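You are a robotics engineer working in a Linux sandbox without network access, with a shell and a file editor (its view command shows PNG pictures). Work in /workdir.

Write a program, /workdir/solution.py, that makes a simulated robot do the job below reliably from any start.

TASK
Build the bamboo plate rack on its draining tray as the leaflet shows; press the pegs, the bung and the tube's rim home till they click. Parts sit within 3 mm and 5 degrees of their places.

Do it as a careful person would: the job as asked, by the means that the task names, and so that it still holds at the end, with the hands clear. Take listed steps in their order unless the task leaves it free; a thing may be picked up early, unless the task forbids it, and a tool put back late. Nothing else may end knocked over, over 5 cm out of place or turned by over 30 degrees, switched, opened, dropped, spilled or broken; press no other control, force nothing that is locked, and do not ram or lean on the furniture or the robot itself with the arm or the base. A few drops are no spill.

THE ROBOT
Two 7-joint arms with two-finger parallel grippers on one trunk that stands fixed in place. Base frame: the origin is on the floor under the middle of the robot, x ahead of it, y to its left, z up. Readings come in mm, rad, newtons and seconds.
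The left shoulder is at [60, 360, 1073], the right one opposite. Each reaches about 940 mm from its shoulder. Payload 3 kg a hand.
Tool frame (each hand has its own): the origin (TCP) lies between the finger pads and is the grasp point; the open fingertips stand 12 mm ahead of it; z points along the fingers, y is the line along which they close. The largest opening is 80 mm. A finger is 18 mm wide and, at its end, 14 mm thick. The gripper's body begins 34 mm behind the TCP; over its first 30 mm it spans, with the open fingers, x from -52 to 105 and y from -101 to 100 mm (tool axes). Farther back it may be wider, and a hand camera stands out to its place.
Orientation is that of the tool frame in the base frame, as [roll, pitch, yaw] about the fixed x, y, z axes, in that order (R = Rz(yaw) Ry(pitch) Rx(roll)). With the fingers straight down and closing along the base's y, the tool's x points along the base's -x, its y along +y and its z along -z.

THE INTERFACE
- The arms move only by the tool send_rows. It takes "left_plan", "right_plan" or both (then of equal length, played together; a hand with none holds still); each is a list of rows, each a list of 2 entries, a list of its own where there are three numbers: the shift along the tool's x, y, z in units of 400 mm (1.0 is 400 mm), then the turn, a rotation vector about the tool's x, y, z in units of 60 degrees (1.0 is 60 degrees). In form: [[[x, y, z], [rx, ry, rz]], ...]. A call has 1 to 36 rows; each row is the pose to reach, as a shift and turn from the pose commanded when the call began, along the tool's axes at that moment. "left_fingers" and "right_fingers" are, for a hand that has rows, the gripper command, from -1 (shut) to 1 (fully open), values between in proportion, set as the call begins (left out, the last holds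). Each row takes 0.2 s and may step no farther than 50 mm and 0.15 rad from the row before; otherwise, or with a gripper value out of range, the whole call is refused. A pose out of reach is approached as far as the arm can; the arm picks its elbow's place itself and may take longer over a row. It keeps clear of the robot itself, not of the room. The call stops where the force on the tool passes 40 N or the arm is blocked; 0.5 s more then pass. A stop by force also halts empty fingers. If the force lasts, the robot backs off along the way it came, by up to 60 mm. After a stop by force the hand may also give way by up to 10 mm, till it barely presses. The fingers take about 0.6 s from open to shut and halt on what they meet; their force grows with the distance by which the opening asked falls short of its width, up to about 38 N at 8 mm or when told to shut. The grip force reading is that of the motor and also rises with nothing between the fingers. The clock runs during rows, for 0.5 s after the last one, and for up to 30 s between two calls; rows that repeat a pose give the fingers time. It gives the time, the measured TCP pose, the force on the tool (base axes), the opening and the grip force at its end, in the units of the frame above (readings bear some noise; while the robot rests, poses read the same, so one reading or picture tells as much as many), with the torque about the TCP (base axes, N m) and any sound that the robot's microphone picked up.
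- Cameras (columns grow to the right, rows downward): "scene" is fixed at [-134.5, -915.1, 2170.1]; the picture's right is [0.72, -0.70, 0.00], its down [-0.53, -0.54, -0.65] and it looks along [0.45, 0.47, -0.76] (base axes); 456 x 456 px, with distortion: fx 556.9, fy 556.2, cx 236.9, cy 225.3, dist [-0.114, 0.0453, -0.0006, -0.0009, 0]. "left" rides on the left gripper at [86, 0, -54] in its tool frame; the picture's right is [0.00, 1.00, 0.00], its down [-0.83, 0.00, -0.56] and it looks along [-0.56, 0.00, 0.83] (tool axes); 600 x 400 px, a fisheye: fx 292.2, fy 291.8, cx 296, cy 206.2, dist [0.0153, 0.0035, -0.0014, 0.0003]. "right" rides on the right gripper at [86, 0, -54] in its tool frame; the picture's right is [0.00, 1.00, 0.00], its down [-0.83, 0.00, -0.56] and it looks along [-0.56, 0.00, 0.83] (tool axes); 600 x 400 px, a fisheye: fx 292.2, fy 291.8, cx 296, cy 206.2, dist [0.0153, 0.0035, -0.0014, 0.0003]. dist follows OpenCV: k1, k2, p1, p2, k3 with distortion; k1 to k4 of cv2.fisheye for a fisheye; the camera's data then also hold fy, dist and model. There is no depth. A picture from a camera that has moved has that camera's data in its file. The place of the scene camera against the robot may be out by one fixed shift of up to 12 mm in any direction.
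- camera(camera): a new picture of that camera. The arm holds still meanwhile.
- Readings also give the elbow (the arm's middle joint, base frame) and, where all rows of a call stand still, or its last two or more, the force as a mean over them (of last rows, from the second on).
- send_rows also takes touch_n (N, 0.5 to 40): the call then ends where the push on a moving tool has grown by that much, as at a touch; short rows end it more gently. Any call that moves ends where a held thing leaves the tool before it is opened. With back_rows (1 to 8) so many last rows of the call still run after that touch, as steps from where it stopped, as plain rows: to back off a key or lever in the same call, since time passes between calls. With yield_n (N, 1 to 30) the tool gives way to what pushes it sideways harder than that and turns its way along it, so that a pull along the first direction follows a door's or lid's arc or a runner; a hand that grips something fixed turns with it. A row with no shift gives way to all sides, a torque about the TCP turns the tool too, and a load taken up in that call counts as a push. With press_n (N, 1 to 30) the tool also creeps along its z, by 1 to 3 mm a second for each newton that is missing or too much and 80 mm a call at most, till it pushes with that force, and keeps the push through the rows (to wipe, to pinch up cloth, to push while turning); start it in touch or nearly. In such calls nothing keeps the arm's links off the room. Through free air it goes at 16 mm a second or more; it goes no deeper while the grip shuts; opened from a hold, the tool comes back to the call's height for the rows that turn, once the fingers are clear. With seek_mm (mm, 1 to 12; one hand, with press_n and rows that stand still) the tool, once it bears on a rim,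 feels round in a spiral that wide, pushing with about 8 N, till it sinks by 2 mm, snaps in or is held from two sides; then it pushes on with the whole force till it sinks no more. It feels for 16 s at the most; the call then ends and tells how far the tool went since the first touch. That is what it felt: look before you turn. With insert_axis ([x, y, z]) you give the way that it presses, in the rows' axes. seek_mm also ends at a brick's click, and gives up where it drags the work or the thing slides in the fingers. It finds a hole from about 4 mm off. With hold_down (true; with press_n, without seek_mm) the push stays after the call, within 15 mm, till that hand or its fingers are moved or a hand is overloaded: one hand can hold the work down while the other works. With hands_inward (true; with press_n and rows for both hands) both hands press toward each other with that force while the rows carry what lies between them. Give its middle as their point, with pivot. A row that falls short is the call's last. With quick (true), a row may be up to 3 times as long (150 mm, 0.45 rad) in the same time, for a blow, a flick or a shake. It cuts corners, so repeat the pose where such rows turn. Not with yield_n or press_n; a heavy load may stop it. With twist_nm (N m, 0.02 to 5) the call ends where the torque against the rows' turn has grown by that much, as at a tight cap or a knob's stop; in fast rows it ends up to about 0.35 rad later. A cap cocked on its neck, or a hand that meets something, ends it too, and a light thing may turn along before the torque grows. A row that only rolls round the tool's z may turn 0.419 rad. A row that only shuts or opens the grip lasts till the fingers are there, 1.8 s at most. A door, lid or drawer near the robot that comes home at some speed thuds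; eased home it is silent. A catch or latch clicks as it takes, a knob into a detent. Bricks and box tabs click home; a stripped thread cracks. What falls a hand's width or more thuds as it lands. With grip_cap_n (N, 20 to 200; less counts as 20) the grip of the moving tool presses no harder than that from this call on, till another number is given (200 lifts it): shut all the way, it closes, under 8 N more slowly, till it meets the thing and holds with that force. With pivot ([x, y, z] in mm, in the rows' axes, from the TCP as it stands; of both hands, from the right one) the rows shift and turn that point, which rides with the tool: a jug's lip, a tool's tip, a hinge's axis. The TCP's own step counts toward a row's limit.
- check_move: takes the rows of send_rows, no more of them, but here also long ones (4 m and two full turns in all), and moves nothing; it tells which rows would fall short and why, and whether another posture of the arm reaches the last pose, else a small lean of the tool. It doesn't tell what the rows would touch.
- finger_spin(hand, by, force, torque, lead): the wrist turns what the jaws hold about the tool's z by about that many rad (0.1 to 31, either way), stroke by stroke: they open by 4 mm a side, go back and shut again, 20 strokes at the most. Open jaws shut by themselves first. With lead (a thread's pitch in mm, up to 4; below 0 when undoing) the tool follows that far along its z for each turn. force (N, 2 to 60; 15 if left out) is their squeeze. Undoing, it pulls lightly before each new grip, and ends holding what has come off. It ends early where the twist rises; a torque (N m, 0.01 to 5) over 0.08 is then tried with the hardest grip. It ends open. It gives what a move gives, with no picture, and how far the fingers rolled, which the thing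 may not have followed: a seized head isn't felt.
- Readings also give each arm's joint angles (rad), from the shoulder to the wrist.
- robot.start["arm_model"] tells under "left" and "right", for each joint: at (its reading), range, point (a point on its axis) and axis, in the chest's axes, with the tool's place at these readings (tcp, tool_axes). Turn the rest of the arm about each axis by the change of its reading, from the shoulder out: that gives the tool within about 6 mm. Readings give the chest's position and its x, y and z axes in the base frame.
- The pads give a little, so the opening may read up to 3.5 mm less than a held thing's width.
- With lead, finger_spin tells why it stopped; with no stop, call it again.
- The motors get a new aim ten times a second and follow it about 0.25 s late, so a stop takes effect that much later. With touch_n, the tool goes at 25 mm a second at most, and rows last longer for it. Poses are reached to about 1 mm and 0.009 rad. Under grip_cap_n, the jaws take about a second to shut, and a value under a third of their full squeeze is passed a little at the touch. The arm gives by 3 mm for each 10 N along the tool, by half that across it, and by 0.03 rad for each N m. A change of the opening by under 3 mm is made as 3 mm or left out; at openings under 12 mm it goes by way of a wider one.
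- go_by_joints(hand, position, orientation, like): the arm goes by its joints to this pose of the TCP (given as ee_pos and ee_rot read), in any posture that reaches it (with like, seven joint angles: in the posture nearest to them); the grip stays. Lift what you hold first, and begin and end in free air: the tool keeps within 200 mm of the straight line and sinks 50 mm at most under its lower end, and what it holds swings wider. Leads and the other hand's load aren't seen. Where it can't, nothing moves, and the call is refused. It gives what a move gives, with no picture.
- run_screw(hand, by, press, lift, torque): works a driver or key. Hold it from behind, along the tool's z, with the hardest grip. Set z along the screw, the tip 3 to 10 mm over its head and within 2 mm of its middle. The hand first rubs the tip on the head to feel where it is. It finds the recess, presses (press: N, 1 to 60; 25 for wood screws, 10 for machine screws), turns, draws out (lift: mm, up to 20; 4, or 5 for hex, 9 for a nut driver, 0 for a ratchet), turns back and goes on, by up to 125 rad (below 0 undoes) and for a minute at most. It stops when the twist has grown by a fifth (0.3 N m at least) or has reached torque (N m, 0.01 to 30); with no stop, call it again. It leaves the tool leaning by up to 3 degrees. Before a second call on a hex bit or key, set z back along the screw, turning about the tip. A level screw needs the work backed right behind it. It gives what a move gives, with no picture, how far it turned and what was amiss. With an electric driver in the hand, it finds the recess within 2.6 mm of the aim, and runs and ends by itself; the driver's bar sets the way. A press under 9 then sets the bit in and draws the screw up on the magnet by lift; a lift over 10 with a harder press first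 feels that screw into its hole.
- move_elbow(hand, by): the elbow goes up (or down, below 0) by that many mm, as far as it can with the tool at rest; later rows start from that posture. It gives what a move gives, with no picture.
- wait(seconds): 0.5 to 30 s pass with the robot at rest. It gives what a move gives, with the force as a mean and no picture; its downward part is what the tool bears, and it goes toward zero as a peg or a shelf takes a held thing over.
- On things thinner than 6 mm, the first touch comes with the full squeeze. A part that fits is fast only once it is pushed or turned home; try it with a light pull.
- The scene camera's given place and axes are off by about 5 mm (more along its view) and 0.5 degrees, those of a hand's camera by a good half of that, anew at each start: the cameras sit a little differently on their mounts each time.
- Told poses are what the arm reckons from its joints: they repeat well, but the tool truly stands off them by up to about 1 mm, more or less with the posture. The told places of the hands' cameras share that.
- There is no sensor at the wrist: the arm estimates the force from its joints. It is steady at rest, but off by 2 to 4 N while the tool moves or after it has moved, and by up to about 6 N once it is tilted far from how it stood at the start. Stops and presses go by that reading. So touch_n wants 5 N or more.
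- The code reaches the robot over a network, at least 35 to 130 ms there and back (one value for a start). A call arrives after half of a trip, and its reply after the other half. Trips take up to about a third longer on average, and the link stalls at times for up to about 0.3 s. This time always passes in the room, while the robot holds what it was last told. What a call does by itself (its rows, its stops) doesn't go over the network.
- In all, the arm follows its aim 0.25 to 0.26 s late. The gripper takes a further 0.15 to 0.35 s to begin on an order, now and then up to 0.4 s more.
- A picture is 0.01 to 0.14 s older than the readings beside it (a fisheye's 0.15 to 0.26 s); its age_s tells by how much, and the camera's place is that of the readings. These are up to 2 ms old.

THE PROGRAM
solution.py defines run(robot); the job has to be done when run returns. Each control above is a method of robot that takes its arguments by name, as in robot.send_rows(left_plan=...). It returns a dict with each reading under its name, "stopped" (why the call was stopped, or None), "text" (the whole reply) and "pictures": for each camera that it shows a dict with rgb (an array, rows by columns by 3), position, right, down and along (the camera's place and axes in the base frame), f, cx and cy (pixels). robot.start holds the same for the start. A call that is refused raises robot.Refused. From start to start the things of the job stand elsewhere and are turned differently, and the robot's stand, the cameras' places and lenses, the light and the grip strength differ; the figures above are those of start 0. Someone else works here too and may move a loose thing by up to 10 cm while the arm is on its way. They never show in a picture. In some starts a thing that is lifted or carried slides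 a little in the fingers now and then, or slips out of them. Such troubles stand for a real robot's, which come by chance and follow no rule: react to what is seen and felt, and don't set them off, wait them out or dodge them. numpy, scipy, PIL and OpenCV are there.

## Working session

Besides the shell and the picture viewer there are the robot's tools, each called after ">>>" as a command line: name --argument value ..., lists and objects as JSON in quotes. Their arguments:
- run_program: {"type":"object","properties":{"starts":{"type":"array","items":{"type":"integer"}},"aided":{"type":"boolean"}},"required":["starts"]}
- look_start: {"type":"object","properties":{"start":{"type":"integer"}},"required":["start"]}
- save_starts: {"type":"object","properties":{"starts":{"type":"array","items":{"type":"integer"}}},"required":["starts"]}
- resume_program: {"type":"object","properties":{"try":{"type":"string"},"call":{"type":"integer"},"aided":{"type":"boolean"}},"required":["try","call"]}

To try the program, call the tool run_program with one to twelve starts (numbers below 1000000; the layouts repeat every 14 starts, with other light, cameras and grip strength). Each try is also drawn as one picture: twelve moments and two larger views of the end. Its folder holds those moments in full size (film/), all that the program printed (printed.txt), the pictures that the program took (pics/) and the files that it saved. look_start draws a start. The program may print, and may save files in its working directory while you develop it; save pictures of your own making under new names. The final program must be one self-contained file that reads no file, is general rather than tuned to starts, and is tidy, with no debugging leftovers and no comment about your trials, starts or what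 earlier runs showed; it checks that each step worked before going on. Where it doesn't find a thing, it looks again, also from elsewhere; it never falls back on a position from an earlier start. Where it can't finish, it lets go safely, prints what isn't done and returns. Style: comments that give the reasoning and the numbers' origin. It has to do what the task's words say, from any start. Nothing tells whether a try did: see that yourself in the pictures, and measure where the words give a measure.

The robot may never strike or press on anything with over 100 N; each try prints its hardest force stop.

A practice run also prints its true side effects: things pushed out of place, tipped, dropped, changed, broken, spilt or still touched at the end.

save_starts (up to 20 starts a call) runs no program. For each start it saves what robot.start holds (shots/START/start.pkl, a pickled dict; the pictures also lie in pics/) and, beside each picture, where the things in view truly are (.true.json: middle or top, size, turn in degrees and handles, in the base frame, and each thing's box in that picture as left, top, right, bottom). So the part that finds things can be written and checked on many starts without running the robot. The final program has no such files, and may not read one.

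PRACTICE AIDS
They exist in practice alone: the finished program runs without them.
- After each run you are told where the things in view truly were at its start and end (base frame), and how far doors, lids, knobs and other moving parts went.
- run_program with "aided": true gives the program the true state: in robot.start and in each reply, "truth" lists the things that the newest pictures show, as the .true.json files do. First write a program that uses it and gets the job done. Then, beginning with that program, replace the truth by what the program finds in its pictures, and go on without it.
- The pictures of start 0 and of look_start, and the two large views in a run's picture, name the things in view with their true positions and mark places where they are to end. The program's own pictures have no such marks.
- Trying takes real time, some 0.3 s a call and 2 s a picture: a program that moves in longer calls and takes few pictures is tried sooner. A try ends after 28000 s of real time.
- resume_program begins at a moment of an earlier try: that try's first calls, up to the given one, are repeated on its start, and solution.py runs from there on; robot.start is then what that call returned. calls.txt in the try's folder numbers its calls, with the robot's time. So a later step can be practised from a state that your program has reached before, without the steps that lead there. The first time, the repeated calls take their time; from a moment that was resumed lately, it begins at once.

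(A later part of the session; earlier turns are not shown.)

```bash
cd /workdir && cat src/e_plan.py
```

```text
# ----------------------------------------------------------------------------
# Planning: which hand takes a part, and how, so that it can also put it down.
# ----------------------------------------------------------------------------

# width: across the jaws; play: how much wider they open on the way in and out; tip: of the fingers above the part's
# underside; period: the turn after which it fits its seat again; entry: how far it sinks into the seat before release;
# within: a height over that place that it gets under only inside the seat, past any bevel or step at the edge.
Grip = namedtuple("Grip", "width play tip period entry within")
GRIPS = {
    "foot": Grip(20.0, 18.0, 8.0, 180, BRACKET_TOP - TRAY_FLOOR, 2.7),
    "rail": Grip(22.0, 20.0, 6.0, 180, FOOT_HEIGHT - FOOT_NOTCH_FLOOR + RAIL_NOTCH, 4.5),
    "peg": Grip(13.0, 8.0, 50.0, 15, TENON, 8.4),
    "bung": Grip(21.0, 17.0, 9.5, 15, BUNG_STEM, 4.5),
    "sieve": Grip(54.0, 14.0, 4.0, 15, 3.0, 1.8),
    "tube": Grip(54.0, 18.0, 80.0, 15, SOCKET_TOP - TRAY_FLOOR - SIEVE_HEIGHT, 4.5),
    "rim": Grip(59.6, 14.4, 2.0, 180, RIM_SKIRT, 5.0),
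}
# The fingers don't fit into the socket beside the sieve, so it sinks the rest of the way by itself.
SIEVE_FALL = SOCKET_TOP - TRAY_FLOOR - GRIPS["sieve"].entry
TILTS = (0.0, 20.0, 27.0, 34.0, 40.0, 45.0, 50.0)
MOST_TILT = 53.0  # beyond it the hand's body meets the table
LOOK_HEIGHT = 45.0  # of the tool above a grasp, for the picture before it
DETOUR = 2.0  # the cost of putting a part down on the way and taking it anew

# hold: the tool in the part's frame; pick and put: how the part leans in the jaws, from how it lay and from its goal.
Plan = namedtuple("Plan", "cost arm hold width pick goal put")
NO_PLAN = Plan(np.inf, *[None] * 6)


def cheapest(plans):
    return min([NO_PLAN, *plans], key=lambda plan: plan.cost)


def shortfall(value, least, wish):
    """0 at the wish and above, 1 at the least that will do, endless below it."""
    return np.where(value < least, np.inf, np.maximum((wish - value) / (wish - least), 0) ** 2)


def hand_for(kind, width=None):
    """The room that the hand takes up as it opens and closes on a part."""
    return hand_points(width or GRIPS[kind].width, GRIPS[kind].play)


def rate_hand(tools, hand, scene):
    """How tight the room is for the hand's points at each of these poses."""
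    world, is_tip = apply_all(tools, hand), hand[:, 2] > -10
    tips, body = world[:, is_tip], world[:, ~is_tip]
    # The fingertips have to work close over the table and the rack. Heights are known to 1 mm, places only to 3.
    rack = [thing for thing in scene if thing.lineage()[-1].kind == "tray" and thing.kind != "peg"]
    under = np.minimum(clearance(tips, 0, rack, 1.0), tips[..., 2].min(axis=1) - TABLE_Z)
    beside = clearance(tips + 3 * UP, 0, rack, 4.5)
    room = np.min([clearance(tips, 0, [thing for thing in scene if thing not in rack], 12.0),
                   clearance(body, 2, scene, 12.0), body[..., 2].min(axis=1) - TABLE_Z], axis=0)
    able = (under >= 0.5) & (-tools[:, 2, 2] >= np.cos(np.radians(MOST_TILT)))
    return np.where(able, shortfall(room, 2.5, 12) + 3 * shortfall(beside, 0.5, 4.5), np.inf)


def rate(arm, tools, hand, scene):
    """How awkward each tool pose is for the arm, among these things."""
    shape, tools = tools.shape[:-2], tools.reshape(-1, 4, 4)
    cost = np.zeros(len(tools))
    for poses in (raised(tools, LOOK_HEIGHT), tools):
        reach, bend, roll, balls = arm.posture(poses)
        cost = np.maximum(cost, shortfall(reach, 4, 30) + shortfall(bend, 5, 35) + shortfall(roll, 22, 45))
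    marks = np.array([(0, -25, 0), (0, 25, 0), (0, 0, -40)])
    for failed in arm.failures:  # what did not work once is better tried some other way
        apart = np.linalg.norm(apply_all(tools - failed, marks), axis=-1).max(axis=1)
        cost += np.exp(-(apart / 25) ** 2)
    able = np.isfinite(cost)
    cost[able] += (rate_hand(tools[able], hand, scene)
                   + shortfall(clearance(balls[able], WRIST_RADIUS, scene, 12.0), 2.5, 12))
    return cost.reshape(shape)


def rate_own_room(kind, holds, wish):
    """How near the hand's body comes to the part that it holds."""
    points = hand_points(GRIPS[kind].width)
    return shortfall(clearance(apply_all(holds, points[points[:, 2] < -30]), 0, [Thing(kind, np.eye(4))]), 3, wish)


def resting_places(kind, posture, yaws, scene, table):
    """Free places on the table for a part in this posture, and how cramped or near the edge each is."""
    spots = itertools.product(range(540, 861, 40), range(-560, 561, 40), yaws)
    places = np.array([pose_of((x, y, 0), yaw) for x, y, yaw in spots]) @ posture
    points = SHAPES[kind].points
    points = apply_all(places, points[::len(points) // 40])
    costs = shortfall(clearance(points, 0, scene, 130.0), 22, 130) + shortfall(inside(table, points).min(axis=1), 20, 130)
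    return places[np.isfinite(costs)], costs[np.isfinite(costs)]


# -- upright parts ------------------------------------------------------------


def tip_depth(tilt):
    """How far the fingers' lowest corner (12 mm ahead, 9 mm aside) lies under the TCP."""
    return 12 * np.cos(np.radians(tilt)) + 9 * np.abs(np.sin(np.radians(tilt)))


@functools.cache
def holds_of(kind):
    """Tool poses in the part's frame (by yaw, then all the rest), and how much less good each is."""
    offsets = np.arange(-90, 91, 15) if kind == "rail" else (-62, -15, 0, 15, 62) if kind == "foot" else [0]
    # With the camera lowered the seat is seen poorly; but a peg wedged in among others may leave no choice.
    choices = list(itertools.product(TILTS + (-20.0,) * (kind == "peg"), offsets))
    holds = np.array([tool_pose((offset, 0, GRIPS[kind].tip + tip_depth(tilt)), 0, tilt) for tilt, offset in choices])
    costs = np.array([0.3 * (tilt / 45) ** 2 + 0.5 * (offset / 90) ** 2 + 1.5 * (tilt < 0) for tilt, offset in choices])
    turns = np.array([pose_of(yaw=yaw) for yaw in range(0, 360, 180 if kind in BARS else 15)])
    return turns[:, None] @ holds, costs + rate_own_room(kind, holds, 6)


def rolls_of(kind):
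    """A bar at the end of the reach may be taken or set down leaning: 12 degrees gain 40 mm.

    So leaning, a foot has 0.9 mm to spare between its brackets, a rail only 0.4 in its notches.
    """
    angles = (0, -6, 6, -12, 12) if kind in BARS else (0,)
    rolls = [pose_of((0, 0, 3 + 10 * abs(np.sin(np.radians(angle)))), roll=angle) @ pose_of((0, 0, -3))
             for angle in angles]
    return np.array(rolls), (np.array(angles) / (7 if kind == "rail" else 10)) ** 2


def rate_holds(arm, kind, pose, holds, scene):
    """The cost of each hold on a part at this pose, and the best roll for it."""
    rolls, costs = rolls_of(kind)
    rated = rate(arm, pose @ rolls[:, None, None] @ holds, hand_for(kind), scene)
    rated += costs[:, None, None]
    return rated.min(axis=0), rolls[rated.argmin(axis=0)]


def rate_picks(arms, kind, pose, scene):
    """For each arm and hold, the cost of taking a part from this pose, and the roll to take it with."""
    holds, costs = holds_of(kind)
    rated = {arm: rate_holds(arm, kind, pose, holds, scene) for arm in arms}
    return {arm: (picks + costs, rolls) for arm, (picks, rolls) in rated.items()}


def release_pose(goal):
    return raised(goal.pose, SIEVE_FALL * (goal.kind == "sieve" and goal.parent is not None))


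def rate_puts(arms, goal, scene):
    """The same for setting a part down."""
    return {arm: rate_holds(arm, goal.kind, release_pose(goal), holds_of(goal.kind)[0], scene) for arm in arms}


def combine(part, picks, goal, puts):
    """The best plan from these costs. The part may arrive turned by any multiple of its period."""
    holds, grip, plans = holds_of(part.kind)[0], GRIPS[part.kind], []
    for arm, turn in itertools.product(picks, range(0, 360, grip.period)):
        put_costs, put_rolls = (np.roll(values, -turn * len(holds) // 360, axis=0) for values in puts[arm])
        spin = pose_of(yaw=turn)
        total = picks[arm][0] + put_costs + abs(wrapped(yaw_of(goal.pose @ spin) - yaw_of(part.pose))) / 5000
        best = np.unravel_index(total.argmin(), total.shape)
        plans.append(Plan(total[best], arm, holds[best], grip.width, picks[arm][1][best],
                          Thing(part.kind, goal.pose @ spin, parent=goal.parent), inverse(spin) @ put_rolls[best] @ spin))
    return cheapest(plans)


def plan_move(arms, part, seat, scene, table):
    """How to take an upright part, and where to: its seat, or a resting place if no one hold serves both ends."""
    kind = part.kind
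    picks, puts = rate_picks(arms, kind, part.pose, scene), rate_puts(arms, seat, scene)
    best = combine(part, picks, seat, puts)
    least = DETOUR + sum(min(costs.min() for costs, _ in rated.values()) for rated in (picks, puts))
    if kind == "peg" or best.cost <= least:  # a peg does not stand safely by itself
        return best
    yaws = range(0, 180, 30) if kind in BARS else range(0, 180, 60) if kind == "rim" else (0,)
    places, _ = resting_places(kind, raised(np.eye(4), TABLE_Z), yaws, scene, table)
    # Both arms reach best in the middle of the table's near side.
    for pose in sorted(places, key=lambda pose: np.hypot(pose[0, 3] - 500, pose[1, 3]))[:60]:
        rest = Thing(kind, pose)
        first = combine(part, picks, rest, rate_puts(arms, rest, scene))
        if first.cost + DETOUR < best.cost:
            second = combine(rest, rate_picks(arms, kind, pose, scene), seat, puts)
            best = cheapest([best, first._replace(cost=first.cost + DETOUR + second.cost)])
        if best.cost < least + 0.5:
            break
    return best


# -- fallen parts -------------------------------------------------------------
# Near the table the hand can tilt by some 45 degrees either way about the line that the jaws close along,
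# but hardly at all about any other. So a part is righted by quarter turns about that line.

PAD = np.array(list(itertools.product(range(-7, 8, 2), [0], range(-10, 11, 2))), float)  # 2 mm inside its edges


def turns_to_go(kind, pose):
    """How many quarter turns a part is from upright; a bar on its side or back has to go by way of its end."""
    along, _, up = pose[2, :3]
    half_way = abs(along) > 0.7 if kind in BARS else up > -0.7
    return 0 if up > 0.7 else 1 if half_way else 2


def laid(kind, closing):
    """The part's pose with its middle at the origin, its axis along x, and this direction in it along y."""
    pose, axis = np.eye(4), AXES[kind]
    closing = unit(closing - axis * (closing @ axis))
    pose[:3, :3] = axis, closing, np.cross(axis, closing)
    return pose @ pose_of(-SHAPES[kind].middle)


def closings_of(part):
    """The directions in a part that the jaws could close along, as it lies."""
    up = part.pose[2, :3]
    if part.kind in BARS:
        return [direction for direction in np.vstack([np.eye(3)[1:], -np.eye(3)[1:]]) if abs(direction @ up) < 0.75]
    # A lying one may be taken with the hand rolled by up to 35 degrees about it, which gains reach.
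    angles = np.arctan2(up[1], up[0]) + np.radians(np.add.outer((0, 180), (0, 30, 55, 70, 90, 110, 125, 150))).ravel()
    return [direction for direction in np.c_[np.cos(angles), np.sin(angles), 0 * angles] if abs(direction @ up) < 0.6]


def pinches(kind, closing, width, pose):
    """The holds along this closing direction that clear the table at this pose, and how poorly each holds."""
    frame, half = laid(kind, closing), np.ptp(SHAPES[kind].points @ AXES[kind]) / 2
    step = max(3, half / 6)
    spots = itertools.product(np.arange(-6, 7) * step, [0], range(-15, 16, 3))
    spots = np.array([pose_of(spot) for spot in spots])
    holds = inverse(frame) @ spots[:, None] @ np.array([tool_pose((0, 0, 0), 0, tilt) for tilt in range(0, 360, 5)])
    holds = holds[-(pose @ holds)[..., 2, 2] > np.cos(np.radians(MOST_TILT))]
    part = Thing(kind, np.eye(4))
    touch = np.all([distance_to(part, apply_all(holds, PAD + (0, side * (width / 2 - 0.1), 0))) < 0.01
                    for side in (-1, 1)], axis=0)
    # A long patch in the middle of the pads holds best, and best of all near the part's middle.
    shares = touch / np.maximum(touch.sum(axis=1, keepdims=True), 1)
    centres = shares @ PAD
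    length = np.sqrt(12 * np.maximum(shares @ np.sum(PAD ** 2, axis=1) - np.sum(centres ** 2, axis=1), 0))
    costs = (shortfall(length, 5, 18) + 0.5 * np.sum(centres ** 2, axis=1) / 10 ** 2
             + 0.5 * ((frame @ holds)[:, 0, 3] / 90) ** 2)
    holds, costs = holds[np.isfinite(costs)], costs[np.isfinite(costs)]
    costs += 2 * rate_own_room(kind, holds, 18)  # the hand must not brush a bar that stands on its end
    able = np.isfinite(costs + rate_hand(pose @ holds, hand_for(kind, width), []))
    return holds[able], costs[able]


def postures_of(kind, closing):
    """Each way to set a part down over the origin with this direction level: its pose, its lean, and the cost."""
    shape = SHAPES[kind]
    for quarter in range(4):
        pose = rested(kind, pose_of(pitch=90 * quarter) @ laid(kind, closing))
        # A small, low part rights itself from a lean; the bung, which tips soonest, from 24 degrees.
        squat = kind not in BARS + ("peg",) and np.ptp(apply(pose, shape.points)[:, 2]) < 25
        for lean in (0, -6, 6, -12, 12) if squat else (0,):
            leaning = rested(kind, turned(pose, pose_of(pitch=lean), (0, 0, TABLE_Z)))
            yield pose, inverse(pose) @ leaning, 2 * DETOUR * (1 + turns_to_go(kind, pose)) + abs(lean) / 20


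def turns_of(part):
    """Each way to close the jaws on a part: width, the lean they give it, holds, and the postures to leave it in.

    With each posture come its lean and the cost of each hold, as far as the table alone decides that.
    """
    kind = part.kind
    for closing in closings_of(part):
        width = np.ptp(part.shape.points @ closing) if kind in BARS else GRIPS[kind].width
        direction = part.pose[:3, :3] @ closing
        # The jaws may close level on a bar that leans sideways; they turn it as they do.
        slope = np.arcsin(direction[2])
        for angle in (0, slope) if kind in BARS and abs(slope) > 0.05 else (0,):
            pose = turned(part.pose, from_twist(np.r_[0, 0, 0, angle * unit(np.cross(UP, direction))]), part.middle)
            holds, costs = pinches(kind, closing, width, pose)
            if len(holds):
                yield width, inverse(part.pose) @ pose, holds, [
                    (posture, lean, costs + abs(angle) + abs(slope) + cost
                     + rate_hand(posture @ lean @ holds, hand_for(kind, width), []))
                    for posture, lean, cost in postures_of(kind, closing)]


def find_rest(arms, plan, part, scene, table):
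    """Complete a plan, whose goal is as yet a posture over the origin, with a roomy place near by."""
    kind, hand = part.kind, hand_for(part.kind, plan.width)
    places, costs = resting_places(kind, plan.goal.pose, range(0, 360, 30), scene, table)
    costs += np.linalg.norm(places[:, :2, 3] - part.middle[:2], axis=1) / 600
    costs += rate(plan.arm, places @ plan.put @ plan.hold, hand, scene)
    for failed in plan.arm.failures:  # something unseen may stand there
        costs += 2 * np.exp(-(np.linalg.norm(places[:, :2, 3] - failed[:2, 3], axis=1) / 120) ** 2)
    if not np.isfinite(costs).any():
        return NO_PLAN
    best = np.argsort(costs)[:300]
    places, costs, to_go = places[best], costs[best], turns_to_go(kind, plan.goal.pose)
    if to_go:  # a hand has to be able to turn it further from there
        onward = [holds[rated.argmin()] for _, _, holds, endings in turns_of(plan.goal) for posture, _, rated in endings
                  if turns_to_go(kind, posture) < to_go and np.isfinite(rated).any()]
        costs += np.min([costs + np.inf] + [rate(arm, places @ hold, hand, scene) for arm in arms for hold in onward], axis=0)
    return plan._replace(cost=plan.cost + costs.min(), goal=Thing(kind, places[costs.argmin()]))


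def plan_turn(arms, part, scene, table):
    """Take a part however it lies, and set it down in the open, a quarter turn nearer to upright if that can be."""
    plans = {}
    for (width, pick, holds, endings), arm in itertools.product(turns_of(part), arms):
        picks = rate(arm, part.pose @ pick @ holds, hand_for(part.kind, width), scene)
        for posture, lean, costs in endings:
            best = (picks + costs).argmin()
            plan = Plan(picks[best] + costs[best], arm, holds[best], width, pick, Thing(part.kind, posture), lean)
            key = arm, turns_to_go(part.kind, posture)
            plans[key] = cheapest([plans.get(key, NO_PLAN), plan])
    best = NO_PLAN
    for plan in sorted(plans.values(), key=lambda plan: plan.cost):
        if plan.cost < best.cost:
            best = cheapest([best, find_rest(arms, plan, part, scene, table)])
    return best


def plan_aside(arms, part, scene, table):
    """Where to set down a part that is already in the hand."""
    arm, hold = part.parent, inverse(part.local)
    closing = np.round(hold[:3, 1]) if part.kind in BARS else hold[:3, 1]
    plans = [Plan(cost, arm, hold, arm.gap, None, Thing(part.kind, posture), lean)
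             for posture, lean, cost in postures_of(part.kind, closing)]
    return cheapest(find_rest(arms, plan, part, scene, table) for plan in plans)


def plan_step(arms, part, seat, scene, table):
    """The next move that brings a part nearer to its seat."""
    scene = [thing for thing in scene if thing is not part]
    plan = NO_PLAN if turns_to_go(part.kind, part.pose) else plan_move(arms, part, seat, scene, table)
    return plan if plan.arm else plan_turn(arms, part, scene, table)


# -- pressing and sliding -----------------------------------------------------


def pressing_on(spot):
    """Tool poses with the fingertips bearing on a spot from above, and how much less good each is."""
    choices = np.array(list(itertools.product(range(0, 360, 15), TILTS)))
    # A tilted finger bears with its lower edge.
    tools = [tool_pose(spot, yaw, tilt) @ pose_of((9 * (tilt > 0), 0, -12)) for yaw, tilt in choices]
    return np.array(tools), (choices[:, 1] / 45) ** 2


def plan_push(arms, seat, opening, scene):
    """An arm, and the tool pose at which its fingertips would bear on the top of a part in this seat."""
    tools, costs = pressing_on(apply(seat.pose, seat.shape.high * UP))
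    costs = np.array([rate(arm, tools, hand_points(opening), scene) + costs
                      + np.linalg.norm(tools - arm.tool, axis=1) @ [0.05, 0.05, 0.05, 1 / 300] for arm in arms])
    arm, tool = np.unravel_index(costs.argmin(), costs.shape)
    return (arms[arm], tools[tool]) if np.isfinite(costs.min()) else (None, None)


def plan_drag(arms, part, scene, table):
    """How to draw a part that no hand can take to where one can, by its top: arm, tool pose and shift."""
    points, best = part.points, (np.inf, None, None, None)
    holds = [(width, pick @ hold) for width, pick, holds, _ in turns_of(part) for hold in holds]
    if np.ptp(points[:, 2]) > 60 or not holds:  # a tall one would only fall over
        return best[1:]
    hand = hand_for(part.kind, max(width for width, _ in holds))
    grasps = part.pose @ np.array([holds[index][1] for index in RANDOM.permutation(len(holds))[:300]])
    tops = points[points[:, 2] > points[:, 2].max() - 0.5]
    middle, presses = tops.mean(axis=0), []
    for spot in [middle, *(middle + 0.8 * (RANDOM.permutation(tops)[:6] - middle))]:
        tools, costs = pressing_on(spot)  # the farther from its middle, the more it will swing round
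        presses += zip(costs / 3 + np.linalg.norm(spot - middle) / 60, tools)
    costs, tools = map(np.array, zip(*presses))
    starts = {arm: costs + rate(arm, tools, hand_points(0), scene) for arm in arms}
    for length, heading in itertools.product((25, 50, 80, 120), range(0, 360, 20)):
        shift = apply(pose_of(yaw=heading), (length, 0, 0))
        on_way = points + np.linspace(2 * UP, shift + 2 * UP, length // 4)[1:, None]
        if clearance(on_way, 0, scene).min() < -1 or inside(table, points + shift).min() < 0:
            continue
        cost = length / 60 + min(rate(arm, shifted(grasps, shift), hand, scene).min() for arm in arms)
        for arm in arms if cost < best[0] else ():
            few = np.argsort(starts[arm])[:100]
            rated = cost + starts[arm][few] + rate(arm, shifted(tools[few], shift), hand_points(0), scene)
            best = min(best, (rated.min(), arm, tools[few[rated.argmin()]], shift), key=lambda entry: entry[0])
    return best[1:]


WALL_WIDTH, WALL_OPENING = 3.0, 16.0


def wall_holds():
    """Pinches of the tray's wall away from brackets, boss and socket, the fingertips 1.5 mm over its floor."""
    x, y = np.array(TRAY_HALF) - WALL_WIDTH / 2
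    spots = [(along, sign * y, 0) for along in (-90, -40, 10) for sign in (-1, 1)] + [(-x, 0, 90), (x, -20, 90)]
    return np.array([tool_pose((x, y, TRAY_FLOOR + 1.5 + tip_depth(tilt)), yaw + turn, tilt)
                     for (x, y, yaw), turn, tilt in itertools.product(spots, (0, 180), (0, 20, 34))])


def reach_cost(arms, seat, shift=(0, 0, 0)):
    """How awkward a seat is by its distance alone."""
    moved = Thing(seat.kind, shifted(seat.pose, shift), parent=seat.parent)
    return min(costs.min() for costs, _ in rate_puts(arms, moved, []).values())


def plan_pull(arms, tray, seat, scene, table):
    """A short, free slide of the tray that brings the seat into reach: cost, arm, tool pose and shift."""
    others = [thing for thing in scene if tray not in thing.lineage()]
    tools, pulls = tray.pose @ wall_holds(), [(np.inf, None, None, None)]
    for length, heading in itertools.product((20, 32, 44, 60, 80), range(120, 241, 15)):
        shift = apply(pose_of(yaw=heading), (length, 0, 0))
        on_way = [Thing("tray", shifted(tray.pose, share * shift)) for share in (0.5, 1)]
        if inside(table, on_way[-1].points).min() < 5 or any(overlaps(thing, others, depth=-4.0) for thing in on_way):
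            continue
        cost = reach_cost(arms, seat, shift) + (length / 60) ** 2
        for arm in arms if cost < min(pull[0] for pull in pulls) else ():
            rated = rate(arm, tools, hand_points(WALL_OPENING), [thing for thing in scene if thing is not tray])
            rated = np.maximum(rated, rate(arm, shifted(tools, shift), hand_points(WALL_OPENING), others))
            pulls.append((cost + rated.min(), arm, wall_holds()[rated.argmin()], shift))
    return min(pulls, key=lambda pull: pull[0])
```

```bash
cd /workdir && cat src/d_arm.py
```

```text
# ----------------------------------------------------------------------------
# The arms: reach, the room that a hand takes up, and moves.
# ----------------------------------------------------------------------------

FINGERS_DOWN = pose_of(pitch=180.0)
# Link lengths from arm_model: upper arm, forearm, and the wrist's offsets across and along the tool.
UPPER_ARM, FOREARM, WRIST_ACROSS, WRIST_ALONG = 326.6, 392.7, 88.0, 207.0
WRIST_RADIUS = 62.0  # of the balls that cover the wrist and the forearm
FULL_OPENING = 80.0


class Trouble(Exception):
    """A step did not work. It may name a thing that is to be looked for because of it."""

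    def __init__(self, what, thing=None):
        super().__init__(what)
        self.thing = thing


def tool_pose(position, yaw, tilt=0.0, roll=0.0):
    """At yaw 0 the camera is on the robot's side of the fingers; tilt above 0 raises the camera."""
    return pose_of(position, yaw, tilt, roll) @ FINGERS_DOWN


@functools.cache
def hand_points(gap, play=0.0):
    """Points on the hand (tool frame), measured in pictures by the other hand; the fingers may open by play more."""
    def block(xs, ys, zs, step):
        axes = [np.linspace(*ends, int(np.ceil(abs(ends[1] - ends[0]) / step)) + 1) for ends in (xs, ys, zs)]
        return np.stack(np.meshgrid(*axes), axis=-1).reshape(-1, 3)

    # The body's front, the box on its back, and the camera.
    parts = [block(both(19), both(92), (-34, -34), 12), block(both(26), both(102), (-48, -48), 14),
             block((-52, -28), both(16), (-43, -88), 16), block((80, 112), both(14), (-66, -78), 12),
             block((88, 100), both(14), (-47, -47), 10)]
    for sign in (-1, 1):
        parts.append(block((sign * 26, sign * 26), both(100), (-64, -100), 18))
        parts.append(block((sign * 31, sign * 31), both(95), (-122, -122), 18))
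        inner, outer = gap / 2, (gap + play) / 2
        for half, ys, zs, step in ((9, (0, 14), (-6, 4), 10), (9, (0, 14), (12, 12), 3),
                                   (9.5, (10, 20), (-18, -18), 8), (10, (8, 26), (-29, -29), 10)):
            parts.append(block(both(half), (sign * (inner + ys[0]), sign * (outer + ys[1])), zs, step))
    return np.vstack(parts)


class Arm:
    def __init__(self, link, side):
        self.link, self.side = link, side
        self.sign = 1 if side == "left" else -1
        model, start = link.robot.start["arm_model"][side], link.robot.start
        self.shoulder = np.array(start["chest position"]) + np.array(model["point"][0]) @ np.array(start["chest axes"])
        self.mount, self.last_picture = Mount(), None
        self.aim = self.tool  # the commanded pose, which rows start from
        self.failures = []  # tool poses at which taking or placing the present part did not work
        self.fell_short = False

    def reading(self, name):
        return self.link.reply[f"{self.side}_{name}"]

    @property
    def tool(self):
        roll, pitch, yaw = np.degrees(self.reading("ee_rot"))
        return pose_of(self.reading("ee_pos"), yaw, pitch, roll)

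    pose = tool  # a held thing rides on the tool

    @property
    def gap(self):
        return self.reading("finger_gap")

    @contextlib.contextmanager
    def trying(self, tool):
        """Remember this tool pose as a failure, unless all goes well."""
        self.failures.append(tool)
        yield tool
        self.failures.pop()

    def posture(self, tools):
        """Reach to spare (mm), wrist bend and roll to spare (degrees), and balls that cover the wrist.

        The arm is taken to lie in the plane of the shoulder and the tool's axis, where it reaches farthest.
        """
        axis, offset = tools[..., :3, 2], tools[..., :3, 3] - self.shoulder
        along = np.sum(offset * axis, axis=-1, keepdims=True)
        outward = unit(offset - along * axis)
        across = np.sum(offset * outward, axis=-1, keepdims=True)
        span = np.hypot(along - WRIST_ALONG, across - WRIST_ACROSS)
        at_wrist = np.arccos(np.clip((span ** 2 + FOREARM ** 2 - UPPER_ARM ** 2) / (2 * span * FOREARM), -1, 1))
        # The forearm's axis passes 12 degrees off the line from the elbow to the wrist.
        bend = np.arctan2(across - WRIST_ACROSS, along - WRIST_ALONG) - at_wrist - np.radians(12)
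        roll = np.degrees(np.arctan2(np.sum(outward * tools[..., :3, 1], axis=-1),
                                     -np.sum(outward * tools[..., :3, 0], axis=-1)))
        # The last joint turns from -119 to 209 degrees (mirrored on the left); the one before bends to -33.
        roll_spare = 164 - np.abs(wrapped(self.sign * roll - 45))
        tip, forearm = tools[..., :3, 3], np.cos(bend) * axis + np.sin(bend) * outward
        wrist, hinge = tip - WRIST_ALONG * axis - WRIST_ACROSS * outward, np.cross(axis, outward)
        balls = np.stack([tip - 140 * axis, tip - WRIST_ALONG * axis, wrist - 50 * hinge, wrist + 50 * hinge,
                          wrist - 90 * forearm, wrist - 180 * forearm], axis=-2)
        return (UPPER_ARM + FOREARM - span)[..., 0], np.degrees(bend[..., 0]) + 33, roll_spare, balls

    def angles(self, tool):
        """Yaw, tilt and roll, the yaw counted the way that the wrist can turn."""
        angles = Rotation.from_matrix((tool @ FINGERS_DOWN)[:3, :3]).as_euler("ZYX", degrees=True)
        offset = tool[:3, 3] - self.shoulder
        middle = np.degrees(np.arctan2(offset[1], offset[0])) - self.sign * 45
        angles[0] = middle + wrapped(angles[0] - middle)
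        return angles

    def within_reach(self, tool, spare=12.0):
        """The pose, drawn toward the shoulder or pushed from it as far as reach and the wrist's bend demand."""
        inward = unit((self.shoulder - tool[:3, 3]) * [1, 1, 0])
        for _ in range(100):
            reach, bend, _, _ = self.posture(tool)
            if reach >= spare and bend >= 6:
                break
            tool = shifted(tool, 2 * inward if reach < spare else -2 * inward)
        return tool

    def line(self, start, end, step=40.0):
        """Poses on a straight way, close enough for rows."""
        first, last = (np.r_[tool[:3, 3], self.angles(tool)] for tool in (start, end))
        count = max(1, int(np.ceil(max(np.linalg.norm((last - first)[:3]) / step,
                                       np.linalg.norm((last - first)[3:]) / 7.5))))
        return [tool_pose(values[:3], *values[3:]) for values in np.linspace(first, last, count + 1)[1:]]

    def through(self, poses, step):
        return [tool for pair in zip(poses, poses[1:]) for tool in self.line(*pair, step)]

    def rows(self, way):
        """Poses as rows: shifts in units of 400 mm and turns in units of 60 degrees, in the tool's axes."""
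        twists = [to_twist(inverse(self.aim) @ tool) for tool in way]
        return [[list(twist[:3] / 400), list(twist[3:] / (np.pi / 3))] for twist in twists]

    def follow(self, way, opening=None, settle=0, **options):
        """Send the poses, 20 a call so that no call turns by half a turn; returns why it stopped, if it did."""
        way = list(way) + [way[-1]] * settle
        if opening is not None:
            options[f"{self.side}_fingers"] = float(np.clip(2 * opening / FULL_OPENING - 1, -1, 1))
        for first in range(0, len(way), 20):
            part = way[first:first + 20]
            step = to_twist(inverse(self.aim) @ part[0])
            if np.linalg.norm(step[:3]) > 49 or np.linalg.norm(step[3:]) > 0.148:
                self.fell_short = True
                return "the arm fell short of its way"
            stopped = self.link.call("send_rows", **{f"{self.side}_plan": self.rows(part)}, **options)["stopped"]
            # The commanded pose is never told. Readings scatter about it by 0.3 mm, so they only nudge
            # its estimate, unless a stop or a press has put it somewhere else.
            miss = to_twist(inverse(part[-1]) @ self.tool)
            near = not stopped and np.linalg.norm(miss[:3]) < 1.5 and np.linalg.norm(miss[3:]) < 0.012
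            self.aim = part[-1] @ from_twist(0.3 * miss) if near else self.tool
            if stopped:
                return stopped
        return None

    def set_fingers(self, opening):
        return self.follow([self.aim], opening, settle=4)

    @property
    def twisted(self):
        """Whether the upper arm or the forearm has rolled so far out of the arm's plane that joints meet their ends."""
        joints = self.reading("joint angles")
        return self.fell_short or abs(joints[2]) > 0.8 or abs(joints[4]) > 2.4

    def untwist(self, tool):
        """By the joints to the posture in that plane, for a tool that points down at yaw 0 in free air."""
        offset = tool[:3, 3] - self.shoulder
        heading = float(-self.sign * np.arctan2(offset[1], offset[0]))
        self.link.call("go_by_joints", hand=self.side, position=list(tool[:3, 3]), orientation=[np.pi, 0, np.pi],
                       like=[heading, 0.3, 0, 1.9, 0, 1.0, heading])
        self.aim, self.fell_short = self.tool, False

    def picture(self):
        data = self.link.call("camera", camera=self.side)["pictures"][self.side]
        self.last_picture = Picture(data, self.tool, self.gap, self.mount)
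        return self.last_picture


class Link:
    """The robot, with its latest readings."""

    def __init__(self, robot):
        self.robot, self.reply = robot, dict(robot.start)
        self.clicks = 0

    def call(self, name, **arguments):
        try:
            reply = getattr(self.robot, name)(**arguments)
        except self.robot.Refused as refusal:
            raise Trouble(f"{name} was refused ({refusal})") from refusal
        self.reply.update(reply)
        self.clicks += sum(line.startswith("heard") and ("snap" in line or "click" in line)
                           for line in reply["text"].splitlines())
        return reply
```

```bash
cd /workdir && cat src/c_search.py src/c_trace.py
```

```text
# ----------------------------------------------------------------------------
# Searching: top views made from the pictures give rough places, which the edge fit then checks.
# ----------------------------------------------------------------------------

CELL = 2.0
AREA = ((440.0, 1100.0), (-760.0, 760.0))  # x and y of all that the arms could reach on the table


def ramp(values, zero, one):
    return np.clip((values - zero) / (one - zero), 0, 1)


def colour_masks(picture):
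    """How much each pixel is of each colour (0 to 1), and whether it shows the scene at all."""
    if picture.masks is None:
        rows, columns = np.indices(picture.rgb.shape[:2])[:, ::4, ::4]
        pixels = np.stack([columns, rows], axis=-1).reshape(-1, 2).astype(float)
        rays = picture.rays(pixels)
        free = picture.shows(pixels) & np.isinf(cast(picture.eye, rays, solids_of([picture.hand]))[0])
        free = ndimage.binary_erosion(free.reshape(rows.shape), border_value=1)
        # The table is the least red of what lies in the middle of the work area.
        ground = picture.eye + rays * ((TABLE_Z - picture.eye[2]) / np.minimum(rays[:, 2:], -1e-3))
        central = (np.abs(ground[:, 0] - 760) < 220) & (np.abs(ground[:, 1]) < 600)
        looks = cv2.GaussianBlur(picture.looks, (0, 0), 3)[::4, ::4][free & central.reshape(rows.shape)]
        table = np.median(looks[looks[:, 1] < np.percentile(looks[:, 1], 35)], axis=0)
        bright, red, yellow = (picture.looks - table).transpose(2, 0, 1)
        warm = ramp(red, 0.15, 0.32) * ramp(red + yellow, 0.25, 0.45)
        orange = ramp(red, 0.62, 0.8) * ramp(bright, -0.7, -0.4)
        pale = ramp(red - yellow, 0.12, 0.28) * ramp(red + yellow, 0.4, 0.25)
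        picture.masks = dict(wood=warm * (1 - orange), orange=orange, grey=pale, white=pale * ramp(bright, 0.25, 0.6),
                             green=ramp(red, 0.17, 0.09),
                             seen=cv2.resize(free.astype(np.float32), picture.rgb.shape[1::-1]))
    return picture.masks


def top_view(pictures, colour, height, area):
    """A colour's share on the level at this height, over all pictures; 0.5 where none shows it."""
    xs, ys = np.meshgrid(*(np.arange(low, high, CELL) for low, high in area), indexing="ij")
    points = np.stack([xs, ys, np.full_like(xs, TABLE_Z + height)], axis=-1)
    total, weights = np.full(xs.shape, 0.5e-4), np.full(xs.shape, 1e-4)
    for picture in pictures:
        masks, pixels = colour_masks(picture), picture.project(points)
        # Steep views count most: they show the least of a thing's sides.
        steepness = np.maximum(unit(picture.eye - points)[..., 2], 0)
        weight = (sample(masks["seen"], pixels) > 0.99) * picture.shows(pixels) * steepness ** 4
        total += weight * sample(masks[colour].astype(np.float32), pixels)
        weights += weight
    return (total / weights).astype(np.float32)


def match(view, within, around, yaw):
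    """Score each place by the colour's share in the points within less that in the points around."""
    size = int(np.ceil(np.linalg.norm(around, axis=1).max() / CELL)) + 1
    kernel, turn = np.zeros((2 * size + 1,) * 2, np.float32), pose_of(yaw=yaw)[:2, :2]
    for points, sign in ((within, 1), (around, -1)):
        cells = np.round(points @ turn.T / CELL).astype(int) + size
        np.add.at(kernel, (cells[:, 0], cells[:, 1]), sign / len(points))
    return cv2.filter2D(view, -1, kernel, borderType=cv2.BORDER_REPLICATE)


def best_places(view, within, around, yaws, area, count):
    """The best few (score, x, y, yaw), at least 16 mm apart."""
    best, best_yaw = np.full(view.shape, -np.inf), np.zeros(view.shape)
    for yaw in yaws:
        score = match(view, within, around, yaw)
        best_yaw[score > best] = yaw
        best = np.maximum(best, score)
    peaks = np.argwhere(best == ndimage.maximum_filter(best, 17))
    peaks = sorted(peaks, key=lambda cell: -best[tuple(cell)])[:count]
    return [(best[i, j], area[0][0] + i * CELL, area[1][0] + j * CELL, best_yaw[i, j]) for i, j in peaks]


def flat_grid(half_x, half_y):
    return np.stack(np.meshgrid(np.arange(-half_x, half_x + 1), np.arange(-half_y, half_y + 1)), -1).reshape(-1, 2)


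def outline_points(thing):
    """Points just inside and just outside a thing's outline as seen from above."""
    grid = flat_grid(*np.ceil([thing.shape.radius + 14] * 2))
    heights = {apply(thing.pose, solid.centre)[2].round(1) for solid in thing.shape.solids}
    distance = np.min([distance_to(thing, np.c_[grid, np.full(len(grid), z)]) for z in heights], axis=0)
    return grid[(distance < -0.9) & (distance > -14)], grid[(distance > 3) & (distance < 11)]


def find_table(pictures):
    """The outline of the table top: the rectangle round all green patches over 60 mm wide."""
    cells = np.argwhere(ndimage.binary_opening(top_view(pictures, "green", 0, AREA) > 0.6, np.ones((30, 30))))
    return cv2.boxPoints(cv2.minAreaRect(np.float32(cells * CELL + np.array(AREA)[:, 0])))


def inside(outline, points):
    """How far each point lies inside a convex outline."""
    normals = unit(np.roll(outline, -1, axis=0) - outline)[:, ::-1] * [1, -1]
    normals *= np.sign((outline.mean(axis=0) - outline[0]) @ normals[0])
    return (points[..., :2] @ normals.T - np.sum(outline * normals, axis=1)).min(axis=-1)


def find_leaflet(pictures):
    """The leaflet stands behind the work: a long white edge with green in front of it."""
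    area = ((820.0, 1180.0), AREA[1])
    band = flat_grid(5, 225)
    ends = np.vstack([flat_grid(5, 8) + [8, sign * 240] for sign in (-1, 1)] * 12)
    view = top_view(pictures, "white", 6, area)
    places = best_places(view, band + [14, 0], np.vstack([band - [8, 0], ends]), np.arange(-30, 31, 2), area, 1)
    score, x, y, yaw = places[0]
    return Thing("leaflet", pose_of((x, y, TABLE_Z), yaw)) if score > 0.35 else None


# For each kind: its colour, the height of the cut that is matched, and the angle after which that cut repeats.
SEARCH = {"tray": ("grey", 11.0, 180), "tube": ("wood", 100.0, 0), "holder": ("wood", 13.0, 180),
          "rail": ("wood", 19.0, 180), "foot": ("wood", 14.0, 180), "bung": ("orange", 16.0, 0),
          "rim": ("white", 10.5, 180), "sieve": ("grey", 7.0, 0)}


def nearest_pictures(pictures, thing, count=3):
    showing = [picture for picture in pictures for pixel in [picture.project(thing.middle)]
               if picture.shows(pixel, margin=10) and sample(colour_masks(picture)["seen"], [[pixel]]) > 0.99]
    return sorted(showing, key=lambda picture: np.linalg.norm(picture.eye - thing.middle))[:count]


def is_gone(picture, thing, scene):
    """Whether the picture shows the bare table in much of the place of a wooden thing near by."""
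    pixels = picture.project(thing.middle + 0.75 * (thing.points - thing.middle))
    own, rest = (cast(picture.eye, picture.rays(pixels), solids_of(things))[0]
                 for things in ([thing], [picture.hand] + [other for other in scene if other is not thing]))
    shown = picture.shows(pixels) & (own < np.minimum(rest, 350))
    return shown.mean() > 0.2 and sample(colour_masks(picture)["green"], [pixels[shown]]).mean() > 0.4


def footprint(thing):
    return cv2.convexHull(np.float32(thing.points[:, :2]))[:, 0]


def overlaps(thing, scene, depth=3.0):
    """Whether a thing on the table would lie that deep in another one; hollow things count as filled."""
    standing = [other for other in scene if other.points[:, 2].min() < TABLE_Z + 1]
    return (clearance(np.vstack([thing.points, thing.middle]), 0, scene) < -depth
            or any(inside(footprint(other), thing.middle) > 0 for other in standing))


def search(pictures, thing, scene, table=None, candidates=6):
    """Move a thing, with what sits in it, to where the pictures show it standing on the table; tells whether they do."""
    colour, height, period = SEARCH[thing.kind]
    others = [other for other in scene if thing not in other.lineage()]
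    within, around = outline_points(Thing(thing.kind, np.eye(4)))
    view = top_view(pictures, colour, height, AREA)
    if thing.kind == "tube":  # only the tube is wood both low down and this high up
        view = np.minimum(view, top_view(pictures, colour, 50.0, AREA))
    yaws = np.arange(0, max(period, 1), np.clip(150 / thing.shape.radius, 2, 6))
    before, found = thing.pose, []
    for score, x, y, yaw in best_places(view, within, around, yaws, AREA, 60):
        # The holder looks the same from both ends, so it is taken to be turned as little as possible.
        yaw = yaw_of(before) + wrapped(yaw - yaw_of(before), 180)
        for turn in (0, 180) if thing.kind == "tray" else (0,):
            thing.pose = pose_of((x, y, TABLE_Z), yaw + turn)
            views = nearest_pictures(pictures, thing)
            if (score < 0.15 or len(found) >= candidates or not views or overlaps(thing, others)
                    or table is not None and inside(table, thing.middle) < -10):
                continue
            # The cameras may not be calibrated yet, so each picture is given some play for the check.
            play = [Unknown(view.sway, 1.5, 0.4, np.eye(4)) for view in views]
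            fit(views, [lying_flat(thing)] + play, scene, reaches=(12, 6, 3))
            share, total = agreement(views, thing, scene, within=1.5, plain_only=thing.kind != "tray")
            found.append((share * (total > 8), thing.pose))
            for unknown in play:
                unknown.undo()
    share, pose = max(found, key=lambda entry: entry[0], default=(0, None))
    note("search", thing.kind, [entry[0] for entry in found])
    thing.pose = pose if share > 0.45 else before
    return share > 0.45


# ----------------------------------------------------------------------------
# Tracing a part that has fallen, however it lies. What the known things don't explain in
# several pictures outlines it in space; the edge fit then tells which way up it is.
# ----------------------------------------------------------------------------

COLOURS = {"bung": "orange", "rim": "white", "sieve": "grey"}  # all else is wood
MAY_LOOK = {"wood": (WOOD, BROWN, HOLE, ORANGE), "orange": (ORANGE,), "white": (WHITE, STEEL), "grey": (WHITE, STEEL)}
RANDOM = np.random.default_rng(0)


def evidence(picture, colour, scene, table):
    """At half size: up to 1 where a part of this colour shows, -1 where none can be; and the known things' distance."""
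    masks = colour_masks(picture)
    rows, columns = np.indices(picture.rgb.shape[:2])[:, ::2, ::2]
    rays = picture.rays(np.stack([columns, rows], axis=-1).astype(float))
    distance, look = (values.reshape(rows.shape) for values in cast(picture.eye, rays.reshape(-1, 3), solids_of(scene)))
    ground = picture.eye + rays * ((TABLE_Z - picture.eye[2]) / np.minimum(rays[..., 2:], -1e-3))
    look[(look == TABLE) & (inside(table, ground) < 8)] = UNKNOWN
    explained = ndimage.binary_dilation(np.isin(MATERIAL[look], MAY_LOOK[colour] + (UNKNOWN,)), iterations=2)
    # On its own colour, a part shows only by shading where the known surface should be even.
    depth = np.minimum(distance, 2000.0)
    even = ((ndimage.maximum_filter(look, 5) == ndimage.minimum_filter(look, 5)) & (look != UNKNOWN)
            & (ndimage.maximum_filter(np.abs(ndimage.laplace(depth)), 3) < 2))
    shading = ramp(ndimage.morphological_gradient(picture.looks[::2, ::2, 0], 3), 0.06, 0.2) * even
    share = masks[colour][::2, ::2]
    score = np.where(explained, np.maximum(share, shading) * (1 + shading), 2 * share) - 1
    return score.astype(np.float32), depth.astype(np.float32)


class Trace:
    """The evidence for a part in each cell of the space over an area, up to 150 mm high."""

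    def __init__(self, pictures, kind, scene, table, area):
        self.kind, self.shape = kind, SHAPES[kind]
        limits = np.array([*area, (TABLE_Z, TABLE_Z + 150)])
        self.corner, self.cell = limits[:, 0], np.cbrt(np.prod(np.diff(limits)) / 1e6)  # a million cells
        axes = [np.arange(low + self.cell / 2, high, self.cell, dtype=np.float32) for low, high in limits]
        self.points = np.stack(np.meshgrid(*axes, indexing="ij"), axis=-1)
        total, count = np.zeros((2, *self.points.shape[:3]), np.float32)
        for picture in pictures:
            score, depth = evidence(picture, COLOURS.get(kind, "wood"), scene, table)
            for index, points in enumerate(self.points):
                pixels = picture.project(points)
                shown = (picture.shows(pixels) & (sample(picture.masks["seen"], pixels) > 0.99)
                         & (np.linalg.norm(points - picture.eye, axis=-1) < sample(depth, pixels / 2) + 3))
                total[index] += shown * sample(score, pixels / 2)
                count[index] += shown
        self.grid = total / np.maximum(count, 3)
        body = RANDOM.uniform(self.shape.low, self.shape.high, (4000, 3))
        depth = distance_to(Thing(kind, np.eye(4)), body)
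        self.body = body[(-3 < depth) & (depth < -0.5)][:200] - self.shape.middle

    def scores(self, middles, turns):
        points = self.body @ turns.as_matrix().transpose(0, 2, 1) + middles[:, None]
        cells = np.floor((points - self.corner) / self.cell).astype(int) + 1
        cells = np.clip(cells, 0, np.add(self.grid.shape, 1))
        return np.pad(self.grid, 1, constant_values=-1)[tuple(cells.transpose(2, 0, 1))].mean(axis=1)

    def take_best(self, count=3000):
        """The best score and pose, by breeding from the best of many; that place is then struck out."""
        blurred = ndimage.uniform_filter(np.maximum(self.grid, 0) ** 3, max(2, int(8 / self.cell))).ravel().clip(1e-9)
        middles = self.points.reshape(-1, 3)[RANDOM.choice(blurred.size, count, p=blurred / blurred.sum(dtype=float))]
        # Most things come to rest standing or lying, a few leaning.
        pitches = RANDOM.choice([0, 90], count) + RANDOM.choice([0, 30], count, p=[0.7, 0.3]) * RANDOM.normal(size=count)
        turns = Rotation.from_euler("ZY", np.c_[RANDOM.uniform(0, 360, count), pitches], degrees=True)
        scores = self.scores(middles, turns)
        for spread in np.geomspace(0.3 * self.shape.radius + 2, 1.0, 12):
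            best = np.argsort(-scores)[:count // 15]
            parents = np.resize(best, count)
            sizes = spread * RANDOM.random((count, 1)) * (np.arange(count) >= len(best))[:, None]
            middles = middles[parents] + sizes * RANDOM.normal(size=(count, 3))
            turns = Rotation.from_rotvec(sizes / self.shape.radius * RANDOM.normal(size=(count, 3))) * turns[parents]
            scores = self.scores(middles, turns)
        best = scores.argmax()
        pose = from_twist(np.r_[middles[best], turns[best].as_rotvec()]) @ pose_of(-self.shape.middle)
        near = np.linalg.norm(self.points - middles[best], axis=-1) < self.shape.radius + 5
        self.grid[near] = np.minimum(self.grid[near], np.where(distance_to(Thing(self.kind, pose), self.points[near]) < 5, 0, 1))
        return scores[best], pose


def alike_poses(kind, pose):
    """The poses that fill much the same space: a bar's rolls, either end up, and the turns of the rim's bar."""
    shape = SHAPES[kind]
    axis = pose[:3, :3] @ AXES[kind]
    axis *= np.copysign(1, axis[2])
    heading, slope = np.degrees(np.arctan2(axis[1], axis[0])), np.degrees(np.arcsin(min(axis[2], 1)))
    if kind in BARS:
        turns = [pose_of(pitch=-slope, roll=roll) for roll in range(0, 360, 30)]
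    else:
        turns = [pose_of(pitch=90 - slope + flip) @ pose_of(yaw=yaw)
                 for flip in ((0,) if kind in ("tube", "sieve") else (0, 180))
                 for yaw in (range(0, 180, 30) if kind == "rim" else (0,))]
    return [pose_of(apply(pose, shape.middle), heading) @ turn @ pose_of(-shape.middle) for turn in turns]


def squared(thing):
    """The thing's pose, turned the least way to stand or lie level."""
    up = thing.pose[2, :3]
    sides = np.vstack([np.eye(3), -np.eye(3)] if thing.kind in BARS else [UP, -UP, unit(up * [1, 1, 0])])
    side = thing.pose[:3, :3] @ sides[(sides @ up).argmax()]
    turn = Rotation.align_vectors([UP], [side])[0].as_rotvec()
    return turned(thing.pose, from_twist(np.r_[0, 0, 0, turn]), thing.middle)


def locate(pictures, part, scene, table, centre):
    """Move a part to where the pictures show it within 180 mm of centre; tells whether they do."""
    def free():
        return [Unknown(part, 4.0, 8.0, pose_of(part.middle))] + [swaying(picture) for picture in pictures]

    def level():
        return [lying_flat(part, 4.0, 8.0)] + [swaying(picture) for picture in pictures]

    others, before = [thing for thing in scene if part not in thing.lineage()], part.pose
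    trace = Trace(pictures, part.kind, others, table, centre[:2, None] + np.array(both(180.0)))
    for _ in range(3):
        score, pose = trace.take_best()
        note("   trace", part.kind, score, apply(pose, part.shape.middle), pose[:3, :3] @ AXES[part.kind])
        if score < 0.05:
            break
        guesses = [Guess(alike, free, (9, 5, 3), 0) for alike in alike_poses(part.kind, pose)]
        best_fit(pictures, part, scene, guesses, plain_only=False)
        # Where it fits as well lying level on the table or the tray's floor, that gives its height better.
        over = pose_of(part.shape.middle, pitch=180) @ pose_of(-part.shape.middle)
        guesses = [Guess(rested(part.kind, squared(part) @ turn, TABLE_Z + floor), level, (4, 3), 0)
                   for turn in (np.eye(4), over) for floor in (0, TRAY_FLOOR)]
        guesses += [Guess(part.pose, free, (3,), 0.06), Guess(before, level, (4, 3), -0.02)]
        if best_fit(pictures, part, scene, guesses, plain_only=False) > 0.45:
            return True
    part.pose = before
    return False
```

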